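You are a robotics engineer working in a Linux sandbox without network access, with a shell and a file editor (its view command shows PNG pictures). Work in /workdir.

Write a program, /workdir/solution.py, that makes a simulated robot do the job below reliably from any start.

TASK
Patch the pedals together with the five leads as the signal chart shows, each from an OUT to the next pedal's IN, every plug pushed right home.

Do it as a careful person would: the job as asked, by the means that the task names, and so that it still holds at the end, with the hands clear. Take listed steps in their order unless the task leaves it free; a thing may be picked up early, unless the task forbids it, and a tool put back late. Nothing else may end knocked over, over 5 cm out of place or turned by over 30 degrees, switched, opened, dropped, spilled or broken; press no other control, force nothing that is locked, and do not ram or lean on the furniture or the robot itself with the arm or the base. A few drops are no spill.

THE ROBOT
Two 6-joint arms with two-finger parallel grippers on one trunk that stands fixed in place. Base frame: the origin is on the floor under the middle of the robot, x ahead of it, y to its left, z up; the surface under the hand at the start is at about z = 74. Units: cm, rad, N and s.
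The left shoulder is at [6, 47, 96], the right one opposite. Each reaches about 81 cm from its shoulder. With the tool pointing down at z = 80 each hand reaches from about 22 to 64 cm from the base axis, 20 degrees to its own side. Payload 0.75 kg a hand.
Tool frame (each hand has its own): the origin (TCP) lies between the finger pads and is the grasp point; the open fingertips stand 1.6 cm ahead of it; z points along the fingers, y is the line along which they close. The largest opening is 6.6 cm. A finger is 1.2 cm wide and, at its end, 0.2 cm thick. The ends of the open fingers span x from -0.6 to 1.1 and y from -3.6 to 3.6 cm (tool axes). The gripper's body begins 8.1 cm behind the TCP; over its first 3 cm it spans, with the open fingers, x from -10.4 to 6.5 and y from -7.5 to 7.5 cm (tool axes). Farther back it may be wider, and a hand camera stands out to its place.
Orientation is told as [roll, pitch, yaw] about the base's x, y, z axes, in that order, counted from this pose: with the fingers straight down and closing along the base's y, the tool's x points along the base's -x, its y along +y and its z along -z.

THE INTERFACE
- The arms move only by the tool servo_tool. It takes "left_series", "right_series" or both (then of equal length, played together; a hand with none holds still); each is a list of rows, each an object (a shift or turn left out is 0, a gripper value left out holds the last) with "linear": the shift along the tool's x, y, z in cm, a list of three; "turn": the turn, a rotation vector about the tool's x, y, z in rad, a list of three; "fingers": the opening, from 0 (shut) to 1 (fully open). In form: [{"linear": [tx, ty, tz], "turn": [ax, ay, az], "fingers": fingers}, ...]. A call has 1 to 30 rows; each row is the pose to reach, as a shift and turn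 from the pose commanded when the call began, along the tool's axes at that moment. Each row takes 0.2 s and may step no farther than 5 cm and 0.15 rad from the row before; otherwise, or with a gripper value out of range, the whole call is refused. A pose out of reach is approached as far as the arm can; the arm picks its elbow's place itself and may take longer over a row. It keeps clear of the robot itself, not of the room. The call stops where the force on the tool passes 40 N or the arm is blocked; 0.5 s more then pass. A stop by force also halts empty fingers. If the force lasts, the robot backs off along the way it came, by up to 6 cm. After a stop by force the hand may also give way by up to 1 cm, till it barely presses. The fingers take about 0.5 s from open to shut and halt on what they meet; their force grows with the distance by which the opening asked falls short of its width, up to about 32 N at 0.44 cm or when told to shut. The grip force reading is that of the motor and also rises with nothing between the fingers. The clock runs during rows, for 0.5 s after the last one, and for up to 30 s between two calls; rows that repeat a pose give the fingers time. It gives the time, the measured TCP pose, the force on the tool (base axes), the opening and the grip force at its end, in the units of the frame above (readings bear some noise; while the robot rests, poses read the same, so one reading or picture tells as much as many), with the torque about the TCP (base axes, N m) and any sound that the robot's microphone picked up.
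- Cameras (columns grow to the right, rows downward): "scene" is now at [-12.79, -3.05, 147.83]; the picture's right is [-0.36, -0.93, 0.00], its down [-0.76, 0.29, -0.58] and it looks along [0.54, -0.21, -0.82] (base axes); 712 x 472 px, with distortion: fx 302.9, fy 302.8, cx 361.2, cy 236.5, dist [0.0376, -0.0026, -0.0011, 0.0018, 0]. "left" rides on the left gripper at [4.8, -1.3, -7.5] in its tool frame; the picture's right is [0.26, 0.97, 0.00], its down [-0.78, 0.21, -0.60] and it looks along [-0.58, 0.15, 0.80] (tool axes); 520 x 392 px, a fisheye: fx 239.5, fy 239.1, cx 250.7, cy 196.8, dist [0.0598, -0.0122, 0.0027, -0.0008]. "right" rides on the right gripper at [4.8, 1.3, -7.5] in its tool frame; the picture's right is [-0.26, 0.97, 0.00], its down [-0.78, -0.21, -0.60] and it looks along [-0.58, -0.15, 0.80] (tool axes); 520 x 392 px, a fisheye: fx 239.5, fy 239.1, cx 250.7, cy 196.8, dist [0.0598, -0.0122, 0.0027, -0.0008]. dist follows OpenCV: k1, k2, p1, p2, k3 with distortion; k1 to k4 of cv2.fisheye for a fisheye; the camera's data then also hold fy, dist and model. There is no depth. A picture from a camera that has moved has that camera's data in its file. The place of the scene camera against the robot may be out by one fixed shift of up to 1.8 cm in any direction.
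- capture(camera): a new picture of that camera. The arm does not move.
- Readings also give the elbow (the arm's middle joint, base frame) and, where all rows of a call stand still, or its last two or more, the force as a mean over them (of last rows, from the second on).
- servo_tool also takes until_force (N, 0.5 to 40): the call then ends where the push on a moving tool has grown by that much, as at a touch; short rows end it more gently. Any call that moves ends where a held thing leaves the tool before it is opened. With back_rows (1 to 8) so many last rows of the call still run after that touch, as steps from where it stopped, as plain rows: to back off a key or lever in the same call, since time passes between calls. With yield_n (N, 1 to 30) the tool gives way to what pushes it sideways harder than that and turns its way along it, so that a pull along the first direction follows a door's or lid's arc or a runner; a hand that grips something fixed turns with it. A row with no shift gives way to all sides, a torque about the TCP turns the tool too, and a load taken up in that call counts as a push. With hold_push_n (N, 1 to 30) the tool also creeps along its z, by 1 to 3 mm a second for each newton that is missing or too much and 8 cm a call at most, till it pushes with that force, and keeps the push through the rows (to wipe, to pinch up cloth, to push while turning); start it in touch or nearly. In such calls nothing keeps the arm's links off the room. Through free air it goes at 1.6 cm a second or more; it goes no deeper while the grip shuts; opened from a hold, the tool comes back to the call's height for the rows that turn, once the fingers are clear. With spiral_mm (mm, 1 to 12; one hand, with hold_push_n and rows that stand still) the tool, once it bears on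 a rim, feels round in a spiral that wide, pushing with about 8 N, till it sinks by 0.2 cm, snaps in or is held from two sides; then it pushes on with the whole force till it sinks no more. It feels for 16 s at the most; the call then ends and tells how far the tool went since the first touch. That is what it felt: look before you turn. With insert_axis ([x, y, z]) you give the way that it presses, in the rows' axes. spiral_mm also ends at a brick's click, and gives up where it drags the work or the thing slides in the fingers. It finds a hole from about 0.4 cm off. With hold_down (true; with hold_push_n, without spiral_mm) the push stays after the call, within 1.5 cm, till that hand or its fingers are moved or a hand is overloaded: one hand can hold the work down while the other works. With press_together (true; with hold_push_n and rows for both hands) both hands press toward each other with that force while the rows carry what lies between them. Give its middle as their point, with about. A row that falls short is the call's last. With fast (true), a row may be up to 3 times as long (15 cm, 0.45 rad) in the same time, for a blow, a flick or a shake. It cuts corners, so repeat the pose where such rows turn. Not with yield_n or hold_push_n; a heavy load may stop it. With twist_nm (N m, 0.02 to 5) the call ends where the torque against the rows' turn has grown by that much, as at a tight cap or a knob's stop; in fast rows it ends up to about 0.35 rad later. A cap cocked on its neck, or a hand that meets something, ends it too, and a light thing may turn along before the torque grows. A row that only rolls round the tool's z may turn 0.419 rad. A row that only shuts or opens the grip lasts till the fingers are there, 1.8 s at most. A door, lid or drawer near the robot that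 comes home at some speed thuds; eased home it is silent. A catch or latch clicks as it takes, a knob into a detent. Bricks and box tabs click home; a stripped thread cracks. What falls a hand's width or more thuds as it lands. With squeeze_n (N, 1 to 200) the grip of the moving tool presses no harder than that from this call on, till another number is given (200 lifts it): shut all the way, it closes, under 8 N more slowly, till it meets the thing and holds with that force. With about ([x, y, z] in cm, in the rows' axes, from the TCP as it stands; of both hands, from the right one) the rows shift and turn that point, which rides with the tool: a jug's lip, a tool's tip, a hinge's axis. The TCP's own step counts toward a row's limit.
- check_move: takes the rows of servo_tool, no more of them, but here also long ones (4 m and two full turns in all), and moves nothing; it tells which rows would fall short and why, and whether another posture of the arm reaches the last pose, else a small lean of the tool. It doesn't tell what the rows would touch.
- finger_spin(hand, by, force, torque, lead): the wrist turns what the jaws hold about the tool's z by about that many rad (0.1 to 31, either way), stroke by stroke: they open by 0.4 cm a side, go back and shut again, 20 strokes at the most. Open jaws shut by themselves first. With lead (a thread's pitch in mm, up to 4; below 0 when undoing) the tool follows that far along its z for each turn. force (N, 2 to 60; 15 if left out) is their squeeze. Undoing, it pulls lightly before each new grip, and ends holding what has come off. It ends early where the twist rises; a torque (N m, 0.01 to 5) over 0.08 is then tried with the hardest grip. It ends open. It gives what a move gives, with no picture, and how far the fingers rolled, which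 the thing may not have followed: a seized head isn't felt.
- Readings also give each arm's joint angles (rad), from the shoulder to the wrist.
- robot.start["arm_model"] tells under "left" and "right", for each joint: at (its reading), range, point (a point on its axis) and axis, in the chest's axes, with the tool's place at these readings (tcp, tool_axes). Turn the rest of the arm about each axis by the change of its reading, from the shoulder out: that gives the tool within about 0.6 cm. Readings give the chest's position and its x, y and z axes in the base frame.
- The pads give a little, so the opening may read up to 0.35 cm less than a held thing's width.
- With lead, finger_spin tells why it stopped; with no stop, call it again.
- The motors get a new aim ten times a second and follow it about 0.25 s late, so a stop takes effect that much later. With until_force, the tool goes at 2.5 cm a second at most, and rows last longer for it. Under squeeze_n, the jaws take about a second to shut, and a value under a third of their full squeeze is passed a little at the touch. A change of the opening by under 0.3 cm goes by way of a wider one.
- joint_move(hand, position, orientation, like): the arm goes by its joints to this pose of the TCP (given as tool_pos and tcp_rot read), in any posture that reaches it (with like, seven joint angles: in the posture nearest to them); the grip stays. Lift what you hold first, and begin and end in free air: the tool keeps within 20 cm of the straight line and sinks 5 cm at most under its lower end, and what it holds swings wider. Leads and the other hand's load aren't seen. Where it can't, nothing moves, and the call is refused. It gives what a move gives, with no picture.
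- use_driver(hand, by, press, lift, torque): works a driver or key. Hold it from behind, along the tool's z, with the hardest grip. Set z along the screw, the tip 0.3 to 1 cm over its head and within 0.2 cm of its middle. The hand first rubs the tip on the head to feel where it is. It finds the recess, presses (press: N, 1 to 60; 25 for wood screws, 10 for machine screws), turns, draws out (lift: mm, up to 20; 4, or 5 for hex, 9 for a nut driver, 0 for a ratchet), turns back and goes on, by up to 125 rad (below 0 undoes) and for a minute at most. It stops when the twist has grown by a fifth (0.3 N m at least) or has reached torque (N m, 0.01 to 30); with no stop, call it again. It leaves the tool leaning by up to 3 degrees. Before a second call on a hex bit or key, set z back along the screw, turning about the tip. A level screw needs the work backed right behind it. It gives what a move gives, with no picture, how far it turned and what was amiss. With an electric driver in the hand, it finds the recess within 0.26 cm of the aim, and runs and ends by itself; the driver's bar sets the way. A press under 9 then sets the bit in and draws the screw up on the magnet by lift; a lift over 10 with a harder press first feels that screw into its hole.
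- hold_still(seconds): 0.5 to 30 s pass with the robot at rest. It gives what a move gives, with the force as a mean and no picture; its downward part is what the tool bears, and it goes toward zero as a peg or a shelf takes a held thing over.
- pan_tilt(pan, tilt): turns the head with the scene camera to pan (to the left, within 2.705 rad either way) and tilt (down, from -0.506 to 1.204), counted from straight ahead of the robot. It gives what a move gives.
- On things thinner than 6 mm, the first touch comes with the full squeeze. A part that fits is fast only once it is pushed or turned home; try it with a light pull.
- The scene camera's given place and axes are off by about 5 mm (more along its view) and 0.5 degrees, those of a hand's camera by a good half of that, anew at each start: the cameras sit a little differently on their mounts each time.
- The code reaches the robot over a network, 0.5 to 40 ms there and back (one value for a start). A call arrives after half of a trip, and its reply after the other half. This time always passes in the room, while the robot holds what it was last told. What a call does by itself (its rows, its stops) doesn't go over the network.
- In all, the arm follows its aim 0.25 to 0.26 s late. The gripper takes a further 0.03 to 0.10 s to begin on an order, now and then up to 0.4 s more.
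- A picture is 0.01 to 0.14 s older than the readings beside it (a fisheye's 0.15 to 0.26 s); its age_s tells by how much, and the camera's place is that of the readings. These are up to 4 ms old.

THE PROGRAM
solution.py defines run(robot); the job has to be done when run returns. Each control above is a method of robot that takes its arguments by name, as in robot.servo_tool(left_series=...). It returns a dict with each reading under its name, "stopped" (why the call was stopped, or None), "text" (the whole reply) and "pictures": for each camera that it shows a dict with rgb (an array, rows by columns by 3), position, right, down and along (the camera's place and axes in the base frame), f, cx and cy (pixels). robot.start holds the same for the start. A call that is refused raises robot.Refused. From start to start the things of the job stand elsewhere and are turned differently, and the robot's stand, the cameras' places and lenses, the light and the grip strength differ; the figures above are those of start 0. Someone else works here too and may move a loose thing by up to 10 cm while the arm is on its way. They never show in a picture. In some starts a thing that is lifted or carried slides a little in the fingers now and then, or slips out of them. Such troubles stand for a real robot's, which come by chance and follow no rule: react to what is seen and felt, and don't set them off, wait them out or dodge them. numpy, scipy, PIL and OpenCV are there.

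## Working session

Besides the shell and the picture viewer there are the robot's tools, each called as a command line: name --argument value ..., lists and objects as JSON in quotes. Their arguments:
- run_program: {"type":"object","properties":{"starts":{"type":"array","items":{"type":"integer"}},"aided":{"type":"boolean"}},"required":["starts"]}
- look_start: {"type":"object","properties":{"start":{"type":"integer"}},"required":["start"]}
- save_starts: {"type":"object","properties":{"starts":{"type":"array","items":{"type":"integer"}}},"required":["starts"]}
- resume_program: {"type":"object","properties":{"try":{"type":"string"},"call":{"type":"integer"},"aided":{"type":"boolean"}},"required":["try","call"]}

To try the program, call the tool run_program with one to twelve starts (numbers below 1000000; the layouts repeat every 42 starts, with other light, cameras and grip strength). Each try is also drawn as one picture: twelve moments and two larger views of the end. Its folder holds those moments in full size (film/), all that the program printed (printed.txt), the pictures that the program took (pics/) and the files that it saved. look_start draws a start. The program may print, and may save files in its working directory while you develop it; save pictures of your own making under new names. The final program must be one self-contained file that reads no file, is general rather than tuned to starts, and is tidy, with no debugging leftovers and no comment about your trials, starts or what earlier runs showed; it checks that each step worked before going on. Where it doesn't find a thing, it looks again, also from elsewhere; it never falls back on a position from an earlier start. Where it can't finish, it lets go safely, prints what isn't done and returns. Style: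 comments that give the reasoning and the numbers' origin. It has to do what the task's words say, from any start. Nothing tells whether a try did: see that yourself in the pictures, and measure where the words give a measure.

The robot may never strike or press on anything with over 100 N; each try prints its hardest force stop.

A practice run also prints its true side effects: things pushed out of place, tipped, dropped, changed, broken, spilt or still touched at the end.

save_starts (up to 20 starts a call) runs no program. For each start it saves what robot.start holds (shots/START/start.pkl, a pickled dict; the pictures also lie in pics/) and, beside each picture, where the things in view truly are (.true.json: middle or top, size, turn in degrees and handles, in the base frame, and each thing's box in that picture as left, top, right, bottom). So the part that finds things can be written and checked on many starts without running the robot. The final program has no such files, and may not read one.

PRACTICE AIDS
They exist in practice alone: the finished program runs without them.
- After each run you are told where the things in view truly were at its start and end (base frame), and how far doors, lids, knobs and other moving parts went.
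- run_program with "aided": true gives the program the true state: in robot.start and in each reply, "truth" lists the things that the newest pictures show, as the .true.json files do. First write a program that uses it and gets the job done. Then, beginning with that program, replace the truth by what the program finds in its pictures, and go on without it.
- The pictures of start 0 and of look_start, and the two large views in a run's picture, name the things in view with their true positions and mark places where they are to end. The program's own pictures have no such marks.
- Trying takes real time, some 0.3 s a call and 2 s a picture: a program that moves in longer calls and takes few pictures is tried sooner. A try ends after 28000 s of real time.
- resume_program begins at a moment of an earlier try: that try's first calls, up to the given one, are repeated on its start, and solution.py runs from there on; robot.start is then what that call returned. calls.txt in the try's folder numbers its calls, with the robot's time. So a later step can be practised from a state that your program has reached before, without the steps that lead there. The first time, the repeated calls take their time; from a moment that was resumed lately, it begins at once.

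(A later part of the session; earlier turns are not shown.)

```bash
cd /workdir && sed -n 1420,1790p solution.py
```

```text
            raise Trouble('something kept the fingers from the table')
        arm.touches.append(height)
        return height - usual

    def pick(self, arm, lead, pose, pitch, roll):
        """Grip a plug that lies on the table. Returns whether the grip is true enough to plug it in with."""
        def over(height, along, opening=3.):
            axes = attitude(pitch, pose[3], roll)
            return grip_place(pose, axes, opening, along) + height * UP, axes

        def find(*search):
            view = self.look(arm)
            self.hide_fixtures(view)
            return view, *match_plug(only_lead(view, lead, behind(pose)), lead, pose, *search)

        failed = self.missed(lead, pose)
        self.misses.append((lead, pose, None))
        place, axes = over(7.5, GRIP)
        if arm.strain(*over(0, GRIP), 54) >= OUT_OF_REACH:
            raise Trouble(f'the {lead} plug lies out of reach')
        arm.go(place, axes, via=[(np.r_[place[:2], 90], axes)], speed=4, opening=3)
        view, pose, score = find(2.4, .3, .3, .12)
        if not self.convincing(score, .58) or lead == 'white' and rival_score(view, pose) > score:
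            raise Trouble(f'the {lead} plug is not where it seemed to be')
        self.misses[-1] = lead, pose, np.nan
        # If the fingers can't get at the barrel, or keep failing there, another part serves to move the plug.
        handle = GRIP
        if self.crowding(*over(0, GRIP)) > BLOCKED or len(failed) - failed.count(None) in (3, 5):
            handle = min((CABLE, SHAFT), key=lambda along: self.crowding(*over(0, along)))
            if self.crowding(*over(0, handle)) > BLOCKED:
                raise Trouble(f'the fingers cannot get at the {lead} plug')
        self.slip_in(arm, *over(0, handle), 3)
        for _ in range(3):
            aimed = pose
            view, pose, score = find(1.2 if handle == GRIP else 2.4, .15, .25, .1)
            if not self.convincing(score, .52):
                raise Trouble(f'the {lead} plug moved as the fingers came near')
            if np.abs((body(pose) - body(aimed)) @ leftward(pose[3])[:2]).max() < .5:
                break
            arm.go(*over(1.9, handle), speed=.8)
        along, opening = free_grip(view, pose, failed) if handle == GRIP else (handle, 2.5)
        self.misses[-1] = lead, pose, along
        arm.go(*over(1.5, along, opening), opening=opening, speed=.5)
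        raised = self.touch_down(arm, *over(0, along, opening))
        if handle == GRIP:
            self.take_hold(arm, lead, pose, pitch)
        else:
            self.shut_on(arm, lead, .12, .7)  # the cable is 0.46 thick and the shaft 0.64, less what the pads give
            self.grip = Grip(arm, lead, pose, pitch, view)
        self.misses.pop()
        # Squarely on the barrel the opening reads 1.15 or more. It is less where the plug lay up on a cable.
        return handle == GRIP and raised < .35 and self.grip.width > 1.09 - .02 * self.setbacks

    def carry(self, *move, **options):
        self.grip.arm.go(*move, **options)
        if not self.grip.holds():
            raise Trouble(f'the {self.grip.lead} plug slipped out of the fingers')

    def way_out(self, height):
        """Poses that bring the held plug from where it is to this height, in front of the board."""
        (place, axes), via = self.grip.arm.pose(), []
        for length in (4.5, 2.5):  # backward first, so that the shaft comes out from under any cable across it
            back = place + .7 * UP - length * (axes @ self.grip.axis)
            if self.crowding(back, axes) <= self.crowding(place, axes):
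                via, place = [(place + .7 * UP, axes), (back, axes)], back
                break
        via.append((np.r_[place[:2], max(height, place[2])], axes))
        beyond = self.board.local(place)[0] + 8
        return via + [(via[-1][0] - beyond * ahead(self.board.pose[3]), axes)] * int(beyond > 0)

    def hoist(self, jack, side):
        """Draw the held lead up out of the others till it hangs free, and let it down on one side of its jack."""
        grip, arm = self.grip, self.grip.arm

        def over(pose, height):
            raised = np.r_[pose[:2], height, pose[3]]
            leans = {roll: grip.tool_for(raised, -arm.side * roll) for roll in span(0, .9, .15)}
            return leans[min(leans, key=lambda roll: arm.strain(*leans[roll], 54) + 5 * roll ** 2)]

        via, top = self.way_out(83), TABLE_Z + LEAD_LENGTH
        start = np.r_[via[-1][0], grip.pose()[3]]
        self.carry(*over(start, top), via=via + [over(start, 92), over(start, 102)], speed=2)
        # The tail hangs 10 behind the held plug, and has to come down well clear of the platform.
        forward = np.clip(PLATFORM[1, 0] + 20 - self.board.plug(jack, -8, 16 * side)[0], 0, 7)
        self.carry(*over(self.board.plug(jack, forward - 8, 16 * side), top), speed=2)
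        # It lands on its tip. Drawn toward the jack then, it lies down pointing away from its cable.
        down = [over(self.board.plug(jack, forward * share - 8, aside * side), height)
                for share, aside, height in ((1, 15, top - 2), (.8, 8, top - 8), (.4, 6, 94), (0, 6, 85))]
        self.carry(*down[-1], via=down[:-1], speed=2)

    def lay_down(self, jack):
        """Lay the held plug on a free spot of the table, toward its jack, to be gripped afresh."""
        grip, board, now = self.grip, self.board, self.grip.pose()
        others = [(outline(poses), 3.5) for lead, poses in self.plugs.items() if lead != grip.lead]
        others += [(outline([board.plug(end) for end in link]), 4) for link in self.links
                   if all(end in self.seated for end in link)]
        tied = [board.offset(end) for end, lead in self.seated.items() if lead == grip.lead]
        spots = []
        for depth, left in grid(span(-16, -8, 2), board.local(now[:3])[1] + span(-18, 18, 1.5)):
            pose = np.r_[laid(board.pose, np.array([[depth, left, 0]]))[0, 0, :2], TABLE_Z + PLUG_RADIUS, board.pose[3]]
            cost = .003 * (left - board.offset(jack)) ** 2 + .003 * np.sum((pose[:2] - now[:2]) ** 2)
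            for end in tied:
                pose[3] += splay(left - end)
                cost += .3 * max(abs(abs(left - end) - 11) - 3, 0) ** 2
            spots.append((cost + sum(hindrance(points, pose, room) for points, room in others), pose))
        spots.sort(key=lambda spot: spot[0])
        leans = [(self.lean_at_plug(grip.arm, pose, grip.pitch), cost, pose) for cost, pose in spots[:40]]
        (_, roll), _, pose = min(leans, key=lambda lean: lean[0][0] + lean[1])
        place, axes = grip.tool_for(pose, roll)
        self.carry(place + 1.2 * UP, axes, via=self.way_out(83) + [(np.r_[place[:2], 83], axes)], speed=2)
        grip.arm.go(place + .2 * UP, axes, speed=.5, free=False)

    def let_go(self, arm):
        arm.fingers(2.5)
        self.grip = None

    @contextlib.contextmanager
    def handling(self, arm, jack):
        """Steps with a plug in hand that end by letting go. If one fails, a free plug is laid down first."""
        try:
            yield
        except (Trouble, self.robot.Refused):
            if self.grip and self.grip.holds() and jack not in self.seated:
                self.lay_down(jack)
            raise
        finally:
            self.let_go(arm)

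    # ------------------------------------------------------------ plugging in

    def look_past(self):
        """A picture by the hand that holds a plug, with that plug masked, after seeing how it sits by now."""
        grip = self.grip
        view, pose = self.look(grip.arm), grip.pose()
        stayed, slid = (match_bent(view, pose, grip.looks, starts, (.1, .04, 0, .03)) for starts in
                        (np.zeros(4), grid(span(-1.6, 1.6, .2), [0], [0], span(-.3, .3, .1))))
        # A ring behind the plug can pass for its tip, so a slide has to fit clearly better to be believed.
        (slide, _, _, nod), score = slid if slid[1] > stayed[1] + .08 + .03 * self.setbacks else stayed
        if not self.convincing(score, .35) or abs(slide) > .8 or abs(nod) > .25:
            raise Trouble(f'the {grip.lead} plug has slid in the fingers')
        for corners in plug_corners(pose):
            view.hide(corners)
        if abs(slide) > .17 or abs(nod) > .045:  # more than the match is out by
            tilt = nod * UP @ grip.arm.pose()[1]
            grip.middle = grip.middle + slide * grip.axis - GRIP * tilt
            grip.axis = (grip.axis + tilt) / np.hypot(1, nod)
        return view

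    def before(self, jack, roll, gap, left=0., up=0.):
        """The tool's pose with the held plug's tip this far from a jack, and so much to its left and above it."""
        return self.grip.tool_for(self.board.plug(jack, -gap, left, up), roll)

    def tip_depth(self, jack):
        return (self.grip.pose()[:3] - self.board.jack(jack)) @ ahead(self.board.pose[3]) + TIP

    def push(self, jack, roll, left=0., up=0.):
        """Push along the jack's axis, harder by steps while the plug stalls; returns the depth reached.

        The jack's spring gives at about 10 N and the loose board at little more, so no more is used than it takes.
        """
        grip, arm, way = self.grip, self.grip.arm, ahead(self.board.pose[3])
        force, depth, snapped = 0., self.tip_depth(jack), False
        limit = max(HOME_DEPTH + .45, depth + 1)  # with no snap by then, it is the board that moves
        for _ in range(30):
            step = .15 if snapped else .4 if force or depth < .6 else .6
            place, axes = self.before(jack, roll, -depth - step, left, up)
            reply = arm.press(place, axes, way, force, axes @ grip.tip)
            gain = self.tip_depth(jack) - depth
            depth += gain
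            if snapped:
                break
            snapped = 'snap' in reply['text']  # one more step then presses it right home
            if snapped:
                self.snapped.add(jack)
            if not grip.holds():
                break
            # The joints' friction alone reads up to 30 N, so a stop on force is no reason to give up.
            stalled = gain < .15
            if not snapped and (depth > limit or stalled and force >= (4 if depth < 1 else 18)):
                break
            force += 2 * (stalled and not snapped)
        arm.relax()
        return depth

    def pull(self, jack, roll):
        """Draw the held plug out of its jack, harder by steps while it stalls."""
        grip, way, force, depth = self.grip, -ahead(self.board.pose[3]), 0., self.tip_depth(jack)
        while depth > .5 and force <= 18 and grip.holds():
            place, axes = self.before(jack, roll, .4 - depth)
            grip.arm.press(place, axes, way, force, axes @ grip.tip)
            gain = depth - self.tip_depth(jack)
            depth -= gain
            force = 0. if gain > .6 else force + 2 * (gain < .15)  # past the spring it jumps ahead of the step
        grip.arm.relax()
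        if depth > .5 or force > 6:  # by then the plug runs freely, unless it is the board that moves
            raise Trouble(f'the {grip.lead} plug does not come out of {self.board.name(jack)}')
        del self.seated[jack]
        grip.arm.go(*self.before(jack, roll, 1), speed=.4, free=False)

    def insert(self, jack, roll):
        """Take the held plug to its jack, find that from above and close by, and push it in."""
        arm = self.grip.arm
        self.snapped.discard(jack)
        # Lined up, the ring is half behind a finger; it shows between the two from a little aside.
        aside = .8 * (arm.mount[0] + arm.camera_shift)[1]
        via, inward = self.way_out(self.before(jack, roll, 4, 0, 4.5)[0][2]), -np.sign(self.board.offset(jack))
        expected, places = self.board, [self.board.jack(jack)]
        for gap, left, up in ((4, 0, 4.5), (5, 2.5, 3.5), (8, 6, 4.5)):
            self.carry(*self.before(jack, roll, gap, aside + left * inward, up), via=via, speed=2)
            if self.sight_board(self.look_past(), jack, 2.5):
                # A jack far from where it was expected may be a false match, so it has to show there twice.
                if min(np.linalg.norm(self.board.jack(jack) - place) for place in places) < 1:
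                    break
                places.append(self.board.jack(jack))
            self.board, via = expected, []
        else:
            raise Trouble('the jacks are no longer where they were')
        via = [self.before(jack, roll, 4.5, aside, up) for up in (3, 0)]
        # The jack takes a plug that is 0.2 off. The picture tells the height least well, so that is varied first.
        for left, up in ((0, 0), (0, .25), (0, -.25), (.25, 0), (-.25, 0)):
            self.carry(*self.before(jack, roll, 3.5, aside), via=via, speed=1.2)
            # If a hanging cable keeps hiding the ring, its neighbours have to do.
            if jack not in self.sight_board(self.look_past(), jack, .8) and self.setbacks < 2:
                raise Trouble(f'{self.board.name(jack)} does not show ahead of the {self.grip.lead} plug')
            for gap in (2, 1.1, .5):
                self.carry(*self.before(jack, roll, gap, left, up), speed=.6)
            if self.push(jack, roll, left, up) > 1.2:  # on the rim, the arm and the pads give by less than this
                return
            via = [self.before(jack, roll, 2, left, up), self.before(jack, roll, 4.5, aside)]
        self.carry(*via[-1], via=via[:1], speed=1.2)
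        raise Trouble(f'the {self.grip.lead} plug does not find {self.board.name(jack)}')

    def depth_of(self, arm, jack, roll):
        """How deep a plug sits in its jack, as seen from above. A jack that shows empty is noted as such."""
        lead, axes, gone = self.seated[jack], attitude(.3, self.board.pose[3], roll), False
        for back, up in ((1.5, 7), (4, 8), (-1, 9)):
            place = grip_place(self.board.plug(jack, HOME_DEPTH - back), axes) + up * UP
            now, now_axes = arm.pose()
            arm.go(place, axes, via=[(now + max(place[2] - 2 - now[2], 0) * UP, now_axes)], speed=2.5)
            view = self.look(arm)
            if not self.sight_board(view, jack, 1.5):
                continue
            home = self.board.plug(jack)
            for shown in (view, only_lead(view, lead, behind(home))):  # another cable may hang across it
                change, score = match_bent(shown, home, [plug_template(view.eye, home, lead, .1, end=.1)],
                                           grid(span(-2.6, .4, .2), [0], [0], [0]), (.1, .05, .02, 0))
                if self.convincing(score, .45) and -HOME_DEPTH < change[0] < .8 and abs(change[1]) < .5:
                    return HOME_DEPTH + change[0]
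            # A plug that has snapped in is more likely hidden than gone, unless its place shows bare.
            gone = gone or jack not in self.snapped or is_bare(view, home)
        if gone:
            del self.seated[jack]
        raise Trouble(f'the {lead} plug is not to be seen in {self.board.name(jack)}')

    def grip_seated(self, arm, jack, depth, pitch, roll):
        """Grip a plug in its jack, a little farther back than usual since its depth is only seen, not felt."""
        pose = self.board.plug(jack, depth)
        axes = attitude(pitch, pose[3], roll)
        place = grip_place(pose, axes, along=GRIP - .5)
        arm.go(place, axes, via=[(place + 5 * UP, axes)], speed=1.2, opening=2.5)
        try:
            self.take_hold(arm, self.seated[jack], pose, pitch, seated=True)
        finally:
            if arm.get('opening') < .1:  # nothing is there, so the plug that was seen lies on the table below
                del self.seated[jack]

    def make_sure(self, jack):
        """See that a plug sits right home; if it stands out or has not snapped, grip it there and push again."""
        _, arm, pitch, roll = self.choose((self.lean_at_jack, jack))
        self.make_way_for(arm)
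        lead, pushes = self.seated[jack], 0
        for _ in range(5):
            depth, snapped = self.depth_of(arm, jack, roll), jack in self.snapped
            # The picture tells the depth to 0.1. Without the snap it has to leave no doubt, even after another push.
            if snapped and depth > HOME_DEPTH - .15 or pushes and depth > HOME_DEPTH:
                return
            # A grip that misses is tried again after a new look.
            with contextlib.suppress(Trouble), self.handling(arm, jack):
                self.grip_seated(arm, jack, depth, pitch, roll)
                if snapped or pushes < 2:
                    self.push(jack, roll)
                    pushes += 1
                else:  # a cable may be caught on its shaft, and is shed when the plug is taken up afresh
                    self.pull(jack, roll)
                    self.lay_down(jack)
            if jack not in self.seated:
                break
        raise Trouble(f'the {lead} plug does not go home in {self.board.name(jack)}')

    def plug_in(self, lead, pose, jack, hoist_to=0):
        """Put a loose plug into a jack. One that is awkward to reach is only moved to a better place."""
        cost, arm, pitch, first_roll, roll = self.choose((self.lean_at_plug, pose), (self.lean_at_jack, jack))
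        easier = self.choose((self.lean_at_plug, pose)) if cost > 7 else None
        moving = easier is not None and easier[0] + self.choose((self.lean_at_jack, jack))[0] < cost - 5
        if moving:
            _, arm, pitch, first_roll = easier
        with self.handling(arm, jack):
            if not self.pick(arm, lead, pose, pitch, first_roll) or moving:
                raise Trouble(f'the {lead} plug lay awkwardly')
            if hoist_to:
                self.hoist(jack, hoist_to)
            self.insert(jack, roll)
        self.seated[jack] = lead
        self.make_sure(jack)
        self.setbacks = 0

    def start_over(self, jack, other):
        """Pull a lead's one seated plug and hoist the lead, which draws its other plug out into the open."""
        _, arm, pitch, roll = self.choose((self.lean_at_jack, jack))
        self.make_way_for(arm)
        with self.handling(arm, jack):
            self.grip_seated(arm, jack, self.depth_of(arm, jack, roll), pitch, roll)
            self.pull(jack, roll)
            self.setbacks = 0
            self.hoist(jack, np.sign(self.board.offset(other) - self.board.offset(jack)))
            self.lay_down(jack)

    def step(self):
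        """Put in the second plug of a lead that is half done, or else begin another lead."""
        self.survey()
        for link in self.links:
            for jack, other in (link, link[::-1]):
                if jack not in self.seated and other in self.seated:
                    lead = self.seated[other]
                    if self.setbacks >= 5 and self.setbacks % 2:  # by turns with more tries at the loose plug
                        return self.start_over(other, jack)
                    if lead not in self.plugs:
                        self.search([lead], (self.board.offset(jack) + self.board.offset(other)) / 2)
                    return self.plug_in(lead, self.plugs[lead][0], jack)
        if not self.plugs:
            self.search([lead for lead in LEADS if lead not in self.seated.values()], 0)
        for lead, poses in self.plugs.items():
            if len(poses) == 1:
                self.find_partner(lead)
        done = [link for link in self.links if link[0] in self.seated]
        self.plug_in(*plan(self.board, self.links, done, self.plugs, self.find_crossings(), self.tangled,
                           lambda lead, pose: 2 * len(self.missed(lead, pose))))

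    def inspect(self):
        """Look at every plug once more, since later work may have pulled at its lead."""
        self.find_board_again()
        for jack in sorted(self.seated):
            self.make_sure(jack)
        self.park()

    def work(self):
        """Go on from whatever the cameras show after each trouble, until done or plainly getting nowhere."""
        troubles = []
        while len(troubles) < 30 and self.setbacks < 12:
            try:
                if not self.ready:
                    self.prepare()
                elif len(self.seated) < 2 * len(self.links):
                    self.step()
                else:
                    self.inspect()
                    print('All five leads are patched, and every plug was seen right home.')
                    return
            except (Trouble, self.robot.Refused) as trouble:
                troubles.append(trouble)
                self.setbacks += 1
        for arm in self.arms:
            with contextlib.suppress(Trouble, self.robot.Refused):
                self.let_go(arm)
                self.park(arm)
        empty = ', '.join(self.board.name(jack) for link in self.links for jack in link if jack not in self.seated)
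        print(f"Not done: {troubles[-1]}. Jacks without their plug: {empty or ('none' if self.links else 'all')}.")


def run(robot):
    Job(robot).work()
```

View /workdir/runs/045_start482/film.png

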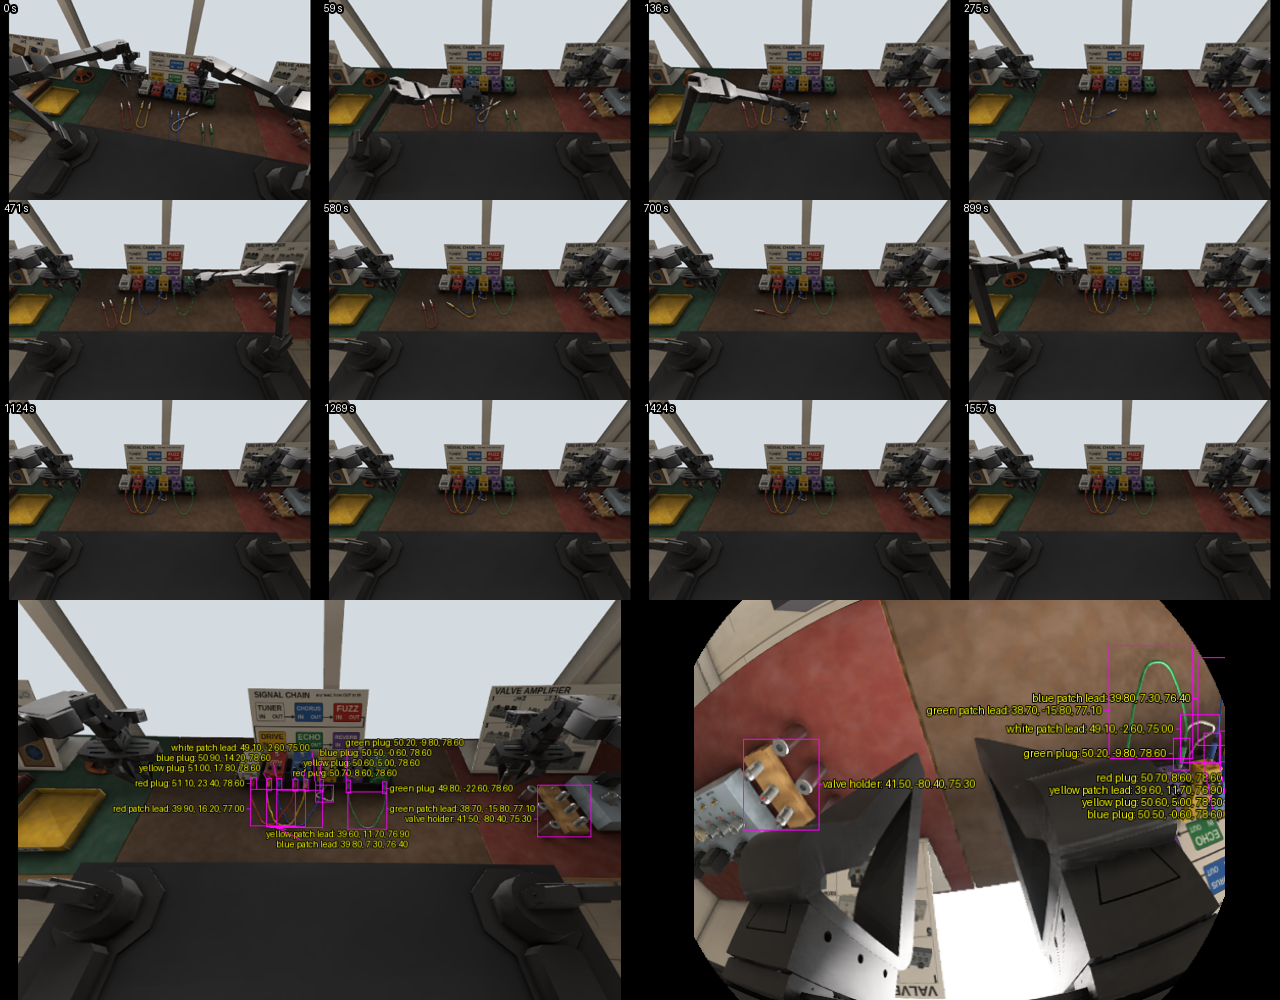

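```bash
cd /workdir && ls runs/045_start482/pics/*scene.png | tr '\n' ' '; echo; ls -d runs/*_start* | awk -F start '{ if ($2%42==20) print }'; cat dev/scenes.py | head -30; sed -n 640,790p solution.py
```

```text
runs/045_start482/pics/000_scene.png runs/045_start482/pics/005_scene.png runs/045_start482/pics/033_scene.png runs/045_start482/pics/034_scene.png runs/045_start482/pics/097_scene.png runs/045_start482/pics/214_scene.png runs/045_start482/pics/262_scene.png runs/045_start482/pics/315_scene.png runs/045_start482/pics/362_scene.png runs/045_start482/pics/374_scene.png runs/045_start482/pics/422_scene.png runs/045_start482/pics/466_scene.png runs/045_start482/pics/511_scene.png runs/045_start482/pics/554_scene.png runs/045_start482/pics/604_scene.png runs/045_start482/pics/654_scene.png runs/045_start482/pics/673_scene.png runs/045_start482/pics/725_scene.png runs/045_start482/pics/740_scene.png runs/045_start482/pics/749_scene.png runs/045_start482/pics/801_scene.png runs/045_start482/pics/810_scene.png runs/045_start482/pics/833_scene.png runs/045_start482/pics/885_scene.png runs/045_start482/pics/896_scene.png 
runs/014_start104
runs/018_start62
runs/019_start146
runs/020_start62
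runs/022_start188
runs/026_start314
runs/031_start356
runs/032_start356
runs/033_start356
runs/035_start398
runs/037_start440
runs/045_start482
# top-down rectified scene pictures of a run: python3 dev/scenes.py run [first last]
exec(open('/workdir/dev/lib.py').read())
run=sys.argv[1];a=int(sys.argv[2]) if len(sys.argv)>2 else 0;b=int(sys.argv[3]) if len(sys.argv)>3 else 10**6
L=pickle.load(open(f'/workdir/runs/{run}/log.pkl','rb'));ims=[];lab=[]
for i,(n,k,o) in enumerate(L):
    if n=='capture' and k['camera']=='scene' and a<=i<=b:
        v,_=noted(L,i)
        x,y=np.meshgrid(span(58,14,.16),span(42,-42,.16),indexing='ij')
        px=v.project(np.dstack([x,y,np.full(x.shape,75.5)])).astype(np.float32)
        im=cv2.remap(v.lens['rgb'][...,::-1].copy(),px,None,cv2.INTER_CUBIC)
        ims.append(np.clip(im*1.25,0,255).astype(np.uint8));lab.append(str(i))
mont(ims[-15:] if len(sys.argv)<3 else ims[:15],'tmp/a.png',3,1,None,labels=lab[-15:] if len(sys.argv)<3 else lab[:15])
            for z, front, back, inner, outer in FINGER]
    return [np.array(lower + upper) for lower, upper in zip(cuts, cuts[1:])]


def camera_shift(views, openings):
    """How far a hand's camera truly sits from its given place, or None if the fingertips don't show.

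    The two views, in tool axes, differ only in the opening, so their difference shows four fingertips.
    """
    change = cv2.GaussianBlur(views[0].image - views[1].image, None, .8)
    change = np.tanh(np.linalg.norm(change, axis=-1) / .15)
    view, tips, seen = views[0], [], []
    for opening, side in itertools.product(openings, (1, -1)):
        tips.append((FINGER[0][2], side * opening / 2, FINGER[0][0]))
        pixel = view.project(np.array(tips[-1]))
        u, v = np.rint(pixel).astype(int)
        wedge = cv2.GaussianBlur(np.float32(view.silhouette(finger_pieces(opening, side)[0])), None, 1)
        # Up to 30 pixels either way, to a quarter of a pixel.
        fit = cv2.matchTemplate(change[v - 42:v + 52, u - 52:u + 52], wedge[v - 12:v + 22, u - 22:u + 22],
                                cv2.TM_CCOEFF_NORMED)
        seen.append(pixel + cv2.minMaxLoc(cv2.resize(fit, None, fx=4, fy=4, interpolation=cv2.INTER_CUBIC))[3]
                    / np.array(4) - 30.375)
    result = least_squares(lambda shift: (view.project(np.array(tips) - shift) - seen).ravel(), np.zeros(3))
    return result.x if np.abs(result.fun).max() < 3.5 else None


# ---------------------------------------------------------------- the arms

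DOWN = np.diag([-1., 1., -1.])  # the tool's axes with the fingers straight down
OUT_OF_REACH = 100  # a cost far above that of any pose that an arm can take


def attitude(pitch, heading=0., roll=0.):
    """Tool axes with the fingers leaning ahead by pitch, rolled about the level line at that heading."""
    return turned(heading * UP) @ turned([roll, 0, 0]) @ turned([0, -pitch, 0]) @ DOWN


class Arm:
    """One arm, moved in the frame of the head camera's pictures.

    The motors read the joints a little wrong, and each joint stops short of its command by its friction.
    The first is calibrated once; the second is learnt from every free move and added to the commands.
    """
    JOINTS = [0, 1, 3, 4, 5, 6]  # the third of the seven readings is a joint that this arm does not have
    WRIST = 20.  # behind the tool, by the arm's model
    LEVERS = np.array([1, 1, 1, WRIST, WRIST, WRIST])  # weighs turns against shifts
    STIFFNESS = np.array([150, 150, 230, 60, 60, 30.])  # N m / rad, from the sag under known pushes
    FRICTION = np.array([2.5, 17, 6.5, 4, 4, 3.5]) / 1000  # rad by which a joint trails its command
    SAG = np.array([1, -14, -4, -1, -1, 2]) / 1000  # rad by which its command must lead it against gravity
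    REACH = 59.3  # from shoulder to wrist: a little short of the straight arm's 60.5

    def __init__(self, job, name):
        self.job, self.name, self.side = job, name, 1 if name == 'left' else -1
        model, chest = job.reply['arm_model'][name], np.array(job.reply['chest position'], float)
        self.zero, self.limits = np.array(model['at'])[self.JOINTS], np.array(model['range'])[self.JOINTS]
        self.limits[2, 0] = .4  # the elbow is straight at 0.3, and must not fold over to the other side
        self.pivots = np.array(model['point'])[self.JOINTS] + chest
        self.shafts = np.array(model['axis'])[self.JOINTS]
        self.shafts /= np.linalg.norm(self.shafts, axis=1, keepdims=True)
        self.tool = np.array(model['tcp']) + chest, Rotation.from_matrix(np.array(model['tool_axes']).T).as_matrix()
        self.joint_error, self.base_error = np.zeros(6), np.zeros(3)
        (place, axes), camera = self.reading(), View(job.reply['pictures'][name])
        self.mount = (camera.eye - place) @ axes, axes.T @ camera.axes
        self.camera_shift, self.camera_turn = np.zeros(3), np.zeros(3)
        # Per joint: the middle and the half width of the band in which friction holds it, with covariance.
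        self.band = np.c_[self.SAG, self.FRICTION]
        self.band_doubt = np.array([np.diag([.003, .2 * width]) ** 2 for width in self.FRICTION])
        self.command = self.reading()[0] + .45 * UP, attitude(0)  # at rest the tool hangs a little under it
        self.touches = []  # the heights, against the calibration, at which the fingertips have met the table

    def get(self, key):
        return self.job.reply[f'{self.name}_{key}']

    def reading(self):
        axes = Rotation.from_euler('xyz', self.get('tcp_rot')).as_matrix() @ DOWN
        return np.array(self.get('tool_pos'), float), axes

    def forward(self, joints):
        """The tool's place and axes at these joint angles, and their Jacobian."""
        axes, shift, pivots, shafts = np.eye(3), np.zeros(3), [], []
        for pivot, shaft, angle in zip(self.pivots, self.shafts, joints - self.zero):
            pivots.append(axes @ pivot + shift)
            shafts.append(axes @ shaft)
            axes = axes @ turned(shaft * angle)
            shift = pivots[-1] - axes @ pivot
        place = axes @ self.tool[0] + shift
        return place, axes @ self.tool[1], np.vstack([np.cross(shafts, place - pivots).T, np.array(shafts).T])

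    def inverse(self, place, axes, joints):
        """The joint angles near the given ones that come closest to a pose, and the cm that are missing."""
        for _ in range(40):
            now, now_axes, jacobian = self.forward(joints)
            error = self.LEVERS * np.r_[place - now, turn_of(axes @ now_axes.T)]
            jacobian = self.LEVERS[:, None] * jacobian
            if np.linalg.norm(error) < 1e-4:
                break
            step = np.linalg.solve(jacobian.T @ jacobian + .05 * np.eye(6), jacobian.T @ error)
            joints = np.clip(joints + step * min(1, .4 / np.abs(step).max()), *self.limits.T)
        return joints, np.linalg.norm(error)

    def joints(self):
        return self.inverse(*self.reading(), np.array(self.get('joint angles'))[self.JOINTS])[0]

    def pose(self, joints=None):
        """Where the tool truly is, by the calibration."""
        place, axes, _ = self.forward((self.joints() if joints is None else joints) + self.joint_error)
        return place + self.base_error, axes

    def joints_for(self, place, axes, near):
        return self.inverse(place - self.base_error, axes, near + self.joint_error)[0] - self.joint_error

    def camera(self, joints):
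        place, axes = self.pose(joints)
        return place + axes @ (self.mount[0] + self.camera_shift), axes @ turned(self.camera_turn) @ self.mount[1]

    def view(self, picture):
        """A picture just taken by this hand, set at the camera's true pose and with the fingers masked."""
        view = View(picture)
        view.joints, (place, axes) = self.joints(), self.pose()
        view.eye, view.axes = self.camera(view.joints)
        for side in (1, -1):
            for piece in finger_pieces(self.get('opening') - .06, side):
                view.hide(place + piece @ axes.T)
        return view

    def calibrate(self, sightings):
        """Fit the arm's errors to (view, points of the room, their pixels); returns the typical miss in pixels.

        Each error is weighed against its likely size: the light wrist joints are the least true.
        """
        likely = np.r_[.015, .012, .012, .03, .03, .05, 1.5, 1.5, 1., .004, .004, .004]

        def misses(errors):
            self.joint_error, self.base_error, self.camera_turn = np.split(errors * likely, (6, 9))
            return np.concatenate([(view.project(points, *self.camera(view.joints)) - pixels).ravel()
                                   for view, points, pixels in sightings])

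        def robust(errors):
            miss = misses(errors) / .7
            return np.r_[miss / (1 + (miss / 2) ** 2) ** .25, errors]

        best = least_squares(robust, np.r_[self.joint_error, self.base_error, self.camera_turn] / likely).x
        return np.percentile(np.abs(misses(best)), 75)

    def wrist(self, place, axes):
        """From the shoulder to the wrist, for a pose of the tool."""
        return place - self.base_error - self.WRIST * axes[:, 2] - self.pivots[1]

    def within_reach(self, place, axes):
        wrist = self.wrist(place, axes)
        return place - wrist * max(1 - self.REACH / np.linalg.norm(wrist), 0), axes
```

```bash
cd /workdir && python - <<'E'
import glob,cv2,numpy as np
fs=sorted(glob.glob('runs/045_start482/pics/*.png'))
sel=[f for f in fs if 34<=int(f.split('/')[-1][:3])<=262]
print(len(sel),[f.split('/')[-1][:-4] for f in sel])
def tile(f):
    im=cv2.imread(f)
    if 'scene' in f: im=im[150:310,250:463]
    im=cv2.resize(im,(390,294),interpolation=cv2.INTER_CUBIC)
    im=np.clip(255*(im/255.)**.7,0,255).astype(np.uint8)
    cv2.putText(im,f.split('/')[-1][:-4],(5,20),0,.6,(0,255,255),2);return im
T=[tile(f) for f in sel]
for k in range(0,len(T),20):
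    t=T[k:k+20]
    while len(t)%5: t.append(0*T[0])
    cv2.imwrite('/tmp/m482_%d.png'%(k//20),np.vstack([np.hstack(t[i:i+5]) for i in range(0,len(t),5)]))
E
sed -n 30,215p runs/045_start482/calls.txt | awk '{printf "%s:%s%s ", $1,$2,substr($4,1,1)}'; sed -n 905,1058p solution.py
```

```text
28 ['034_scene', '037_left', '041_left', '045_left', '058_left', '065_left', '068_left', '095_left', '097_scene', '099_left', '104_left', '114_left', '118_left', '120_left', '153_right', '156_right', '172_right', '175_right', '190_right', '194_right', '214_scene', '216_left', '220_left', '229_left', '231_left', '233_left', '260_right', '262_scene']
30:44.9c 31:48.7s 32:53.1s 33:53.1c 34:54.5s 35:56.4s 36:57.9s 37:57.9c 38:59.0s 39:60.2s 40:61.3s 41:62.4s 42:63.5s 43:64.7s 44:65.8s 45:67.1s 46:68.0s 47:69.5s 48:69.5c 49:75.8s 50:77.7s 51:82.7s 52:86.0s 53:86.0c 54:88.6s 55:88.6c 56:90.5s 57:91.9s 58:93.2s 59:94.5s 60:95.8s 61:97.2s 62:98.5s 63:99.8s 64:101.1s 65:102.5s 66:103.8s 67:105.1s 68:106.4s 69:107.7s 70:109.0s 71:110.4s 72:111.7s 73:113.0s 74:113.9s 75:115.5s 76:117.8s 77:117.8c 78:121.3s 79:121.3c 80:127.5s 81:127.5c 82:128.9s 83:130.8s 84:132.7s 85:132.7c 86:133.9s 87:135.1s 88:136.4s 89:137.5s 90:138.6s 91:139.8s 92:140.7s 93:142.2s 94:142.2c 95:148.8s 96:150.6s 97:150.6c 98:153.2s 99:153.2c 100:155.1s 101:156.4s 102:157.8s 103:159.1s 104:160.4s 105:161.7s 106:163.1s 107:164.4s 108:165.7s 109:167.0s 110:168.3s 111:169.7s 112:171.0s 113:172.3s 114:173.5s 115:174.8s 116:176.2s 117:177.6s 118:178.9s 119:180.2s 120:181.1s 121:182.3s 122:183.6s 123:184.5s 124:186.0s 125:190.4s 126:195.9s 127:195.9c 128:199.0s 129:200.5s 130:200.5c 131:201.9s 132:203.2s 133:204.5s 134:205.8s 135:207.2s 136:208.5s 137:209.8s 138:211.1s 139:212.5s 140:213.9s 141:214.8s 142:216.3s 143:218.4s 144:218.5c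 145:221.5s 146:223.0s 147:223.0c 148:224.4s 149:225.7s 150:227.0s 151:228.4s 152:229.7s 153:231.0s 154:232.3s 155:233.6s 156:235.0s 157:236.3s 158:237.2s 159:238.7s 160:241.1s 161:241.1c 162:244.1s 163:245.7s 164:245.7c 165:247.0s 166:248.3s 167:249.7s 168:251.0s 169:252.3s 170:253.6s 171:255.0s 172:256.3s 173:257.6s 174:258.9s 175:260.2s 176:261.2s 177:262.7s 178:267.2s 179:268.5s 180:269.8s 181:275.0s 182:275.0c 183:281.0s 184:281.1c 185:282.5s 186:284.4s 187:285.9s 188:285.9c 189:287.1s 190:288.2s 191:289.6s 192:290.7s 193:291.8s 194:292.7s 195:294.2s 196:294.2c 197:300.5s 198:300.5c 199:303.1s 200:303.1c 201:305.1s 202:306.4s 203:307.7s 204:309.0s 205:310.3s 206:311.6s 207:313.0s 208:314.3s 209:315.6s 210:316.9s 211:318.3s 212:319.6s 213:320.9s 214:322.2s 215:323.3s         joints = self.joints_for(place, axes, self.joints())
        jacobian, bands = self.forward(joints)[2], self.bands(joints)
        ways = np.clip(np.linalg.solve(jacobian, np.r_[way, 0, 0, 0]) / .002, -1, 1)
        give = jacobian.T @ np.r_[force, np.cross(at, force)] / 100 / self.STIFFNESS
        return self.forward(joints + bands[:, 0] + ways * bands[:, 1] + give)[:2]

    def press(self, place, axes, way, force=0., at=np.zeros(3)):
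        """Glide toward a pose along way, with so much more force than it takes to move freely."""
        (last, last_axes), (goal, goal_axes) = self.command, self.pressing(place, axes, way, force * way, at)
        turn = turn_of(goal_axes @ last_axes.T)
        return self.play([(last + (goal - last) * k, turned(turn * k) @ last_axes) for k in (.35, .7, 1, 1)])

    def relax(self):
        """Take the strain off whatever the tool touches."""
        return self.play([self.slack()] * 2)


# ---------------------------------------------------------------- planning

def body(pose):
    """Points along a plug, seen from above."""
    return pose[:2] + np.outer(span(-3, 3, 1), ahead(pose[3])[:2])


def cable(poses):
    """Roughly where a lead's cable runs, from plug to plug: two legs of 11 and, between them, a half circle."""
    first, last = (pose[:2] - 4.5 * ahead(pose[3])[:2] for pose in (poses[0], poses[-1]))
    heading = poses[0][3] + wrapped(poses[-1][3] - poses[0][3]) / 2
    apart = (first - last) @ leftward(heading)[:2]
    centre = (first + last) / 2 - np.sqrt(max(11 ** 2 - (abs(apart) / 2 - 2.6) ** 2, 0)) * ahead(heading)[:2]
    bend = centre + 2.6 * ahead(heading + np.copysign(span(.5, 1.5, .1) * np.pi, apart))[:, :2]
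    return np.vstack([np.linspace(first, bend[0], 15), bend[1:-1], np.linspace(bend[-1], last, 15)])


def outline(poses):
    return np.vstack([cable(poses)] + [body(pose) for pose in poses])


def share_along(poses, point):
    """How far along a lead's cable a point lies, from 0 at its first plug to 1 at its last."""
    distances = np.linalg.norm(cable(poses) - point, axis=1)
    return distances.argmin() / (len(distances) - 1)


def hindrance(points, pose, room):
    """From 0 to about room: how far these points come into the room that fingers need around a plug."""
    return max(room - np.linalg.norm(points[:, None] - body(pose), axis=-1).min(), 0) ** 2 / room


def splay(apart):
    """How far a loose plug turns away from the other of its lead when they are this far apart."""
    return np.sign(apart) * np.interp(abs(apart), (5, 8, 11, 15), (0, .25, .7, .9))


def landing(board, jack, pose):
    """Where the second plug of a lead gets to from this pose while the first is put into a jack.

    The cable is a springy U. If the first plug moves away sideways, it opens into a V and the second
    stays back, at most 14.5 to the side. If not, the U shoves the second plug up to the board.
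    """
    depth, left, height = board.local(pose[:3]) - (0, board.offset(jack), 0)
    apart = np.sign(left) * np.interp(abs(left), (0, 5, 7, 12, 18), (1, 8, 10.5, 12, 14.5))
    depth = np.interp(abs(left), (5, 7, 12, 18), (-4, *[min(.6 * depth - 2.3, -5)] * 2, -9.5))
    place = laid(board.pose, np.array([[depth, board.offset(jack) + apart, height]]))[0, 0]
    return np.r_[place, board.pose[3] + splay(apart)]


def side_of(first, second):
    """1 if the second plug lies to the left of the first, else -1."""
    return np.copysign(1, (second[:3] - first[:3]) @ leftward(first[3]))


def plan(board, links, done, plugs, crossed, tangled, failures):
    """Which plug of which untouched lead goes into which jack next: (lead, pose, jack, side to hoist to or 0).

    Any lead fits any link, so all orders are weighed by how free each plug will lie when its turn
    comes: of the leads still on the table, and of the finished ones that hang over it. Tangled leads
    are hoisted clear of the table; the others are drawn across it.
    """
    hanging = {link: outline([board.plug(jack) for jack in link]) for link in links}
    lying = {lead: outline(poses) for lead, poses in plugs.items()}

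    def snag(lead, plug, other):
        """A lead that lies on the lifted one slides off if it crosses near the tail, or near an end of its own."""
        shares = [abs(1 - plug - share_along(plugs[lead], point)) + .5 - abs(share_along(plugs[other], point) - .5)
                  for upper, lower, point in crossed if (upper, lower) == (other, lead)]
        return 20 * max(shares, default=0) ** 2

    def traps(link, lead):
        """A lead with both its plugs inside a finished loop has to be threaded through it, which can coil it."""
        loop = cv2.convexHull(np.float32(hanging[link]))
        return all(cv2.pointPolygonTest(loop, body(pose)[1].tolist(), False) > 0 for pose in plugs[lead])

    @functools.cache
    def costs(lead, plug, link, jack):
        """The cost of this start in itself, and what each other lead and each other link adds to it."""
        first, second = plugs[lead][plug], plugs[lead][plug - 1]
        side = side_of(first, second)
        if lead in tangled:
            second = board.plug(jack, -17.5, 12.5 * side)  # where the hanging tail comes down
        left, other_left = (board.local(pose[:3])[1] - board.offset(jack) for pose in (first, second))
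        landed = landing(board, jack, second)
        wrong_side = other_left * (board.offset(sum(link) - jack) - board.offset(jack)) < 0
        twisted = other_left * side <= 0
        # It is best if the lead has not far to go sideways, and its other plug ends up aside, toward its own jack.
        own = .003 * left ** 2 + .2 * np.clip(9 - abs(other_left), 0, 5) ** 2 + 3 * wrong_side + 3 * twisted
        dragged = [second + (landed - second) * share for share in (.33, .67)]

        def added(points, room):
            return (hindrance(points, first, room) + hindrance(points, landed, room + .5)
                    + .4 * max(hindrance(points, pose, room) for pose in dragged))

        return own + failures(lead, first), {
            **{other: added(lying[other], 2.5) + snag(lead, plug, other) for other in lying},
            **{other: added(hanging[other], 3.5) + 3 * traps(other, lead) for other in links}}

    @functools.cache
    def best(leads, hung):
        choices = []
        for lead, link in itertools.product(leads, set(links) - hung):
            rest = best(leads - {lead}, hung | {link})[0]
            for plug, jack in itertools.product(range(len(plugs[lead])), link):
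                own, added = costs(lead, plug, link, jack)
                choices.append((rest + own + sum(added[other] for other in (leads - {lead}) | hung), lead, plug, jack))
        return min(choices, default=(0.,))

    _, lead, plug, jack = best(frozenset(plugs), frozenset(done))
    first, second = plugs[lead][plug], plugs[lead][plug - 1]
    return lead, first, jack, side_of(first, second) * (lead in tangled)


# The platform that the arms stand on, and points on the outside of a hand (tool axes).
PLATFORM = np.array([[-30, -70, 60], [18., 70, 83]])
HAND = np.vstack([grid((-10.4, -3, 6.5), (-2.5, 2.5), (-8.1, -11)), grid((-3, 3), (-7.5, -4, 4, 7.5), (-8.1, -11))]
                 + [np.linspace(piece[:4], piece[4:], 6).reshape(-1, 3)
                    for opening, side in grid((0, 1.4, 2.8), (1, -1)) for piece in finger_pieces(opening, side)])
BLOCKED = 4  # the cost of crowding at which the hand touches something


def clearance(points, low, high):
    """The least distance of the points from a box, negative inside."""
    outside = np.maximum(low - points, points - high)
    return np.min(np.linalg.norm(np.maximum(outside, 0), axis=1) + np.minimum(outside.max(1), 0))


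def grip_place(pose, axes, opening=0., along=GRIP):
    """Where the tool stands with its pads on a plug's barrel and its lowest fingertip level with its underside."""
    tips = grid((-.15, 1.05), (-opening / 2, opening / 2), [1.6]) @ axes.T
    height = pose[2] - PLUG_RADIUS - tips[:, 2].min()
    # The pads meet the barrel at the height of its axis, 0.45 to the camera's side of the tool's z.
    pad = axes @ (.45, 0, 0) + axes[:, 2] * (pose[2] - height - .45 * axes[2, 0]) / axes[2, 2]
    return pose[:3] + along * ahead(pose[3]) - pad
```

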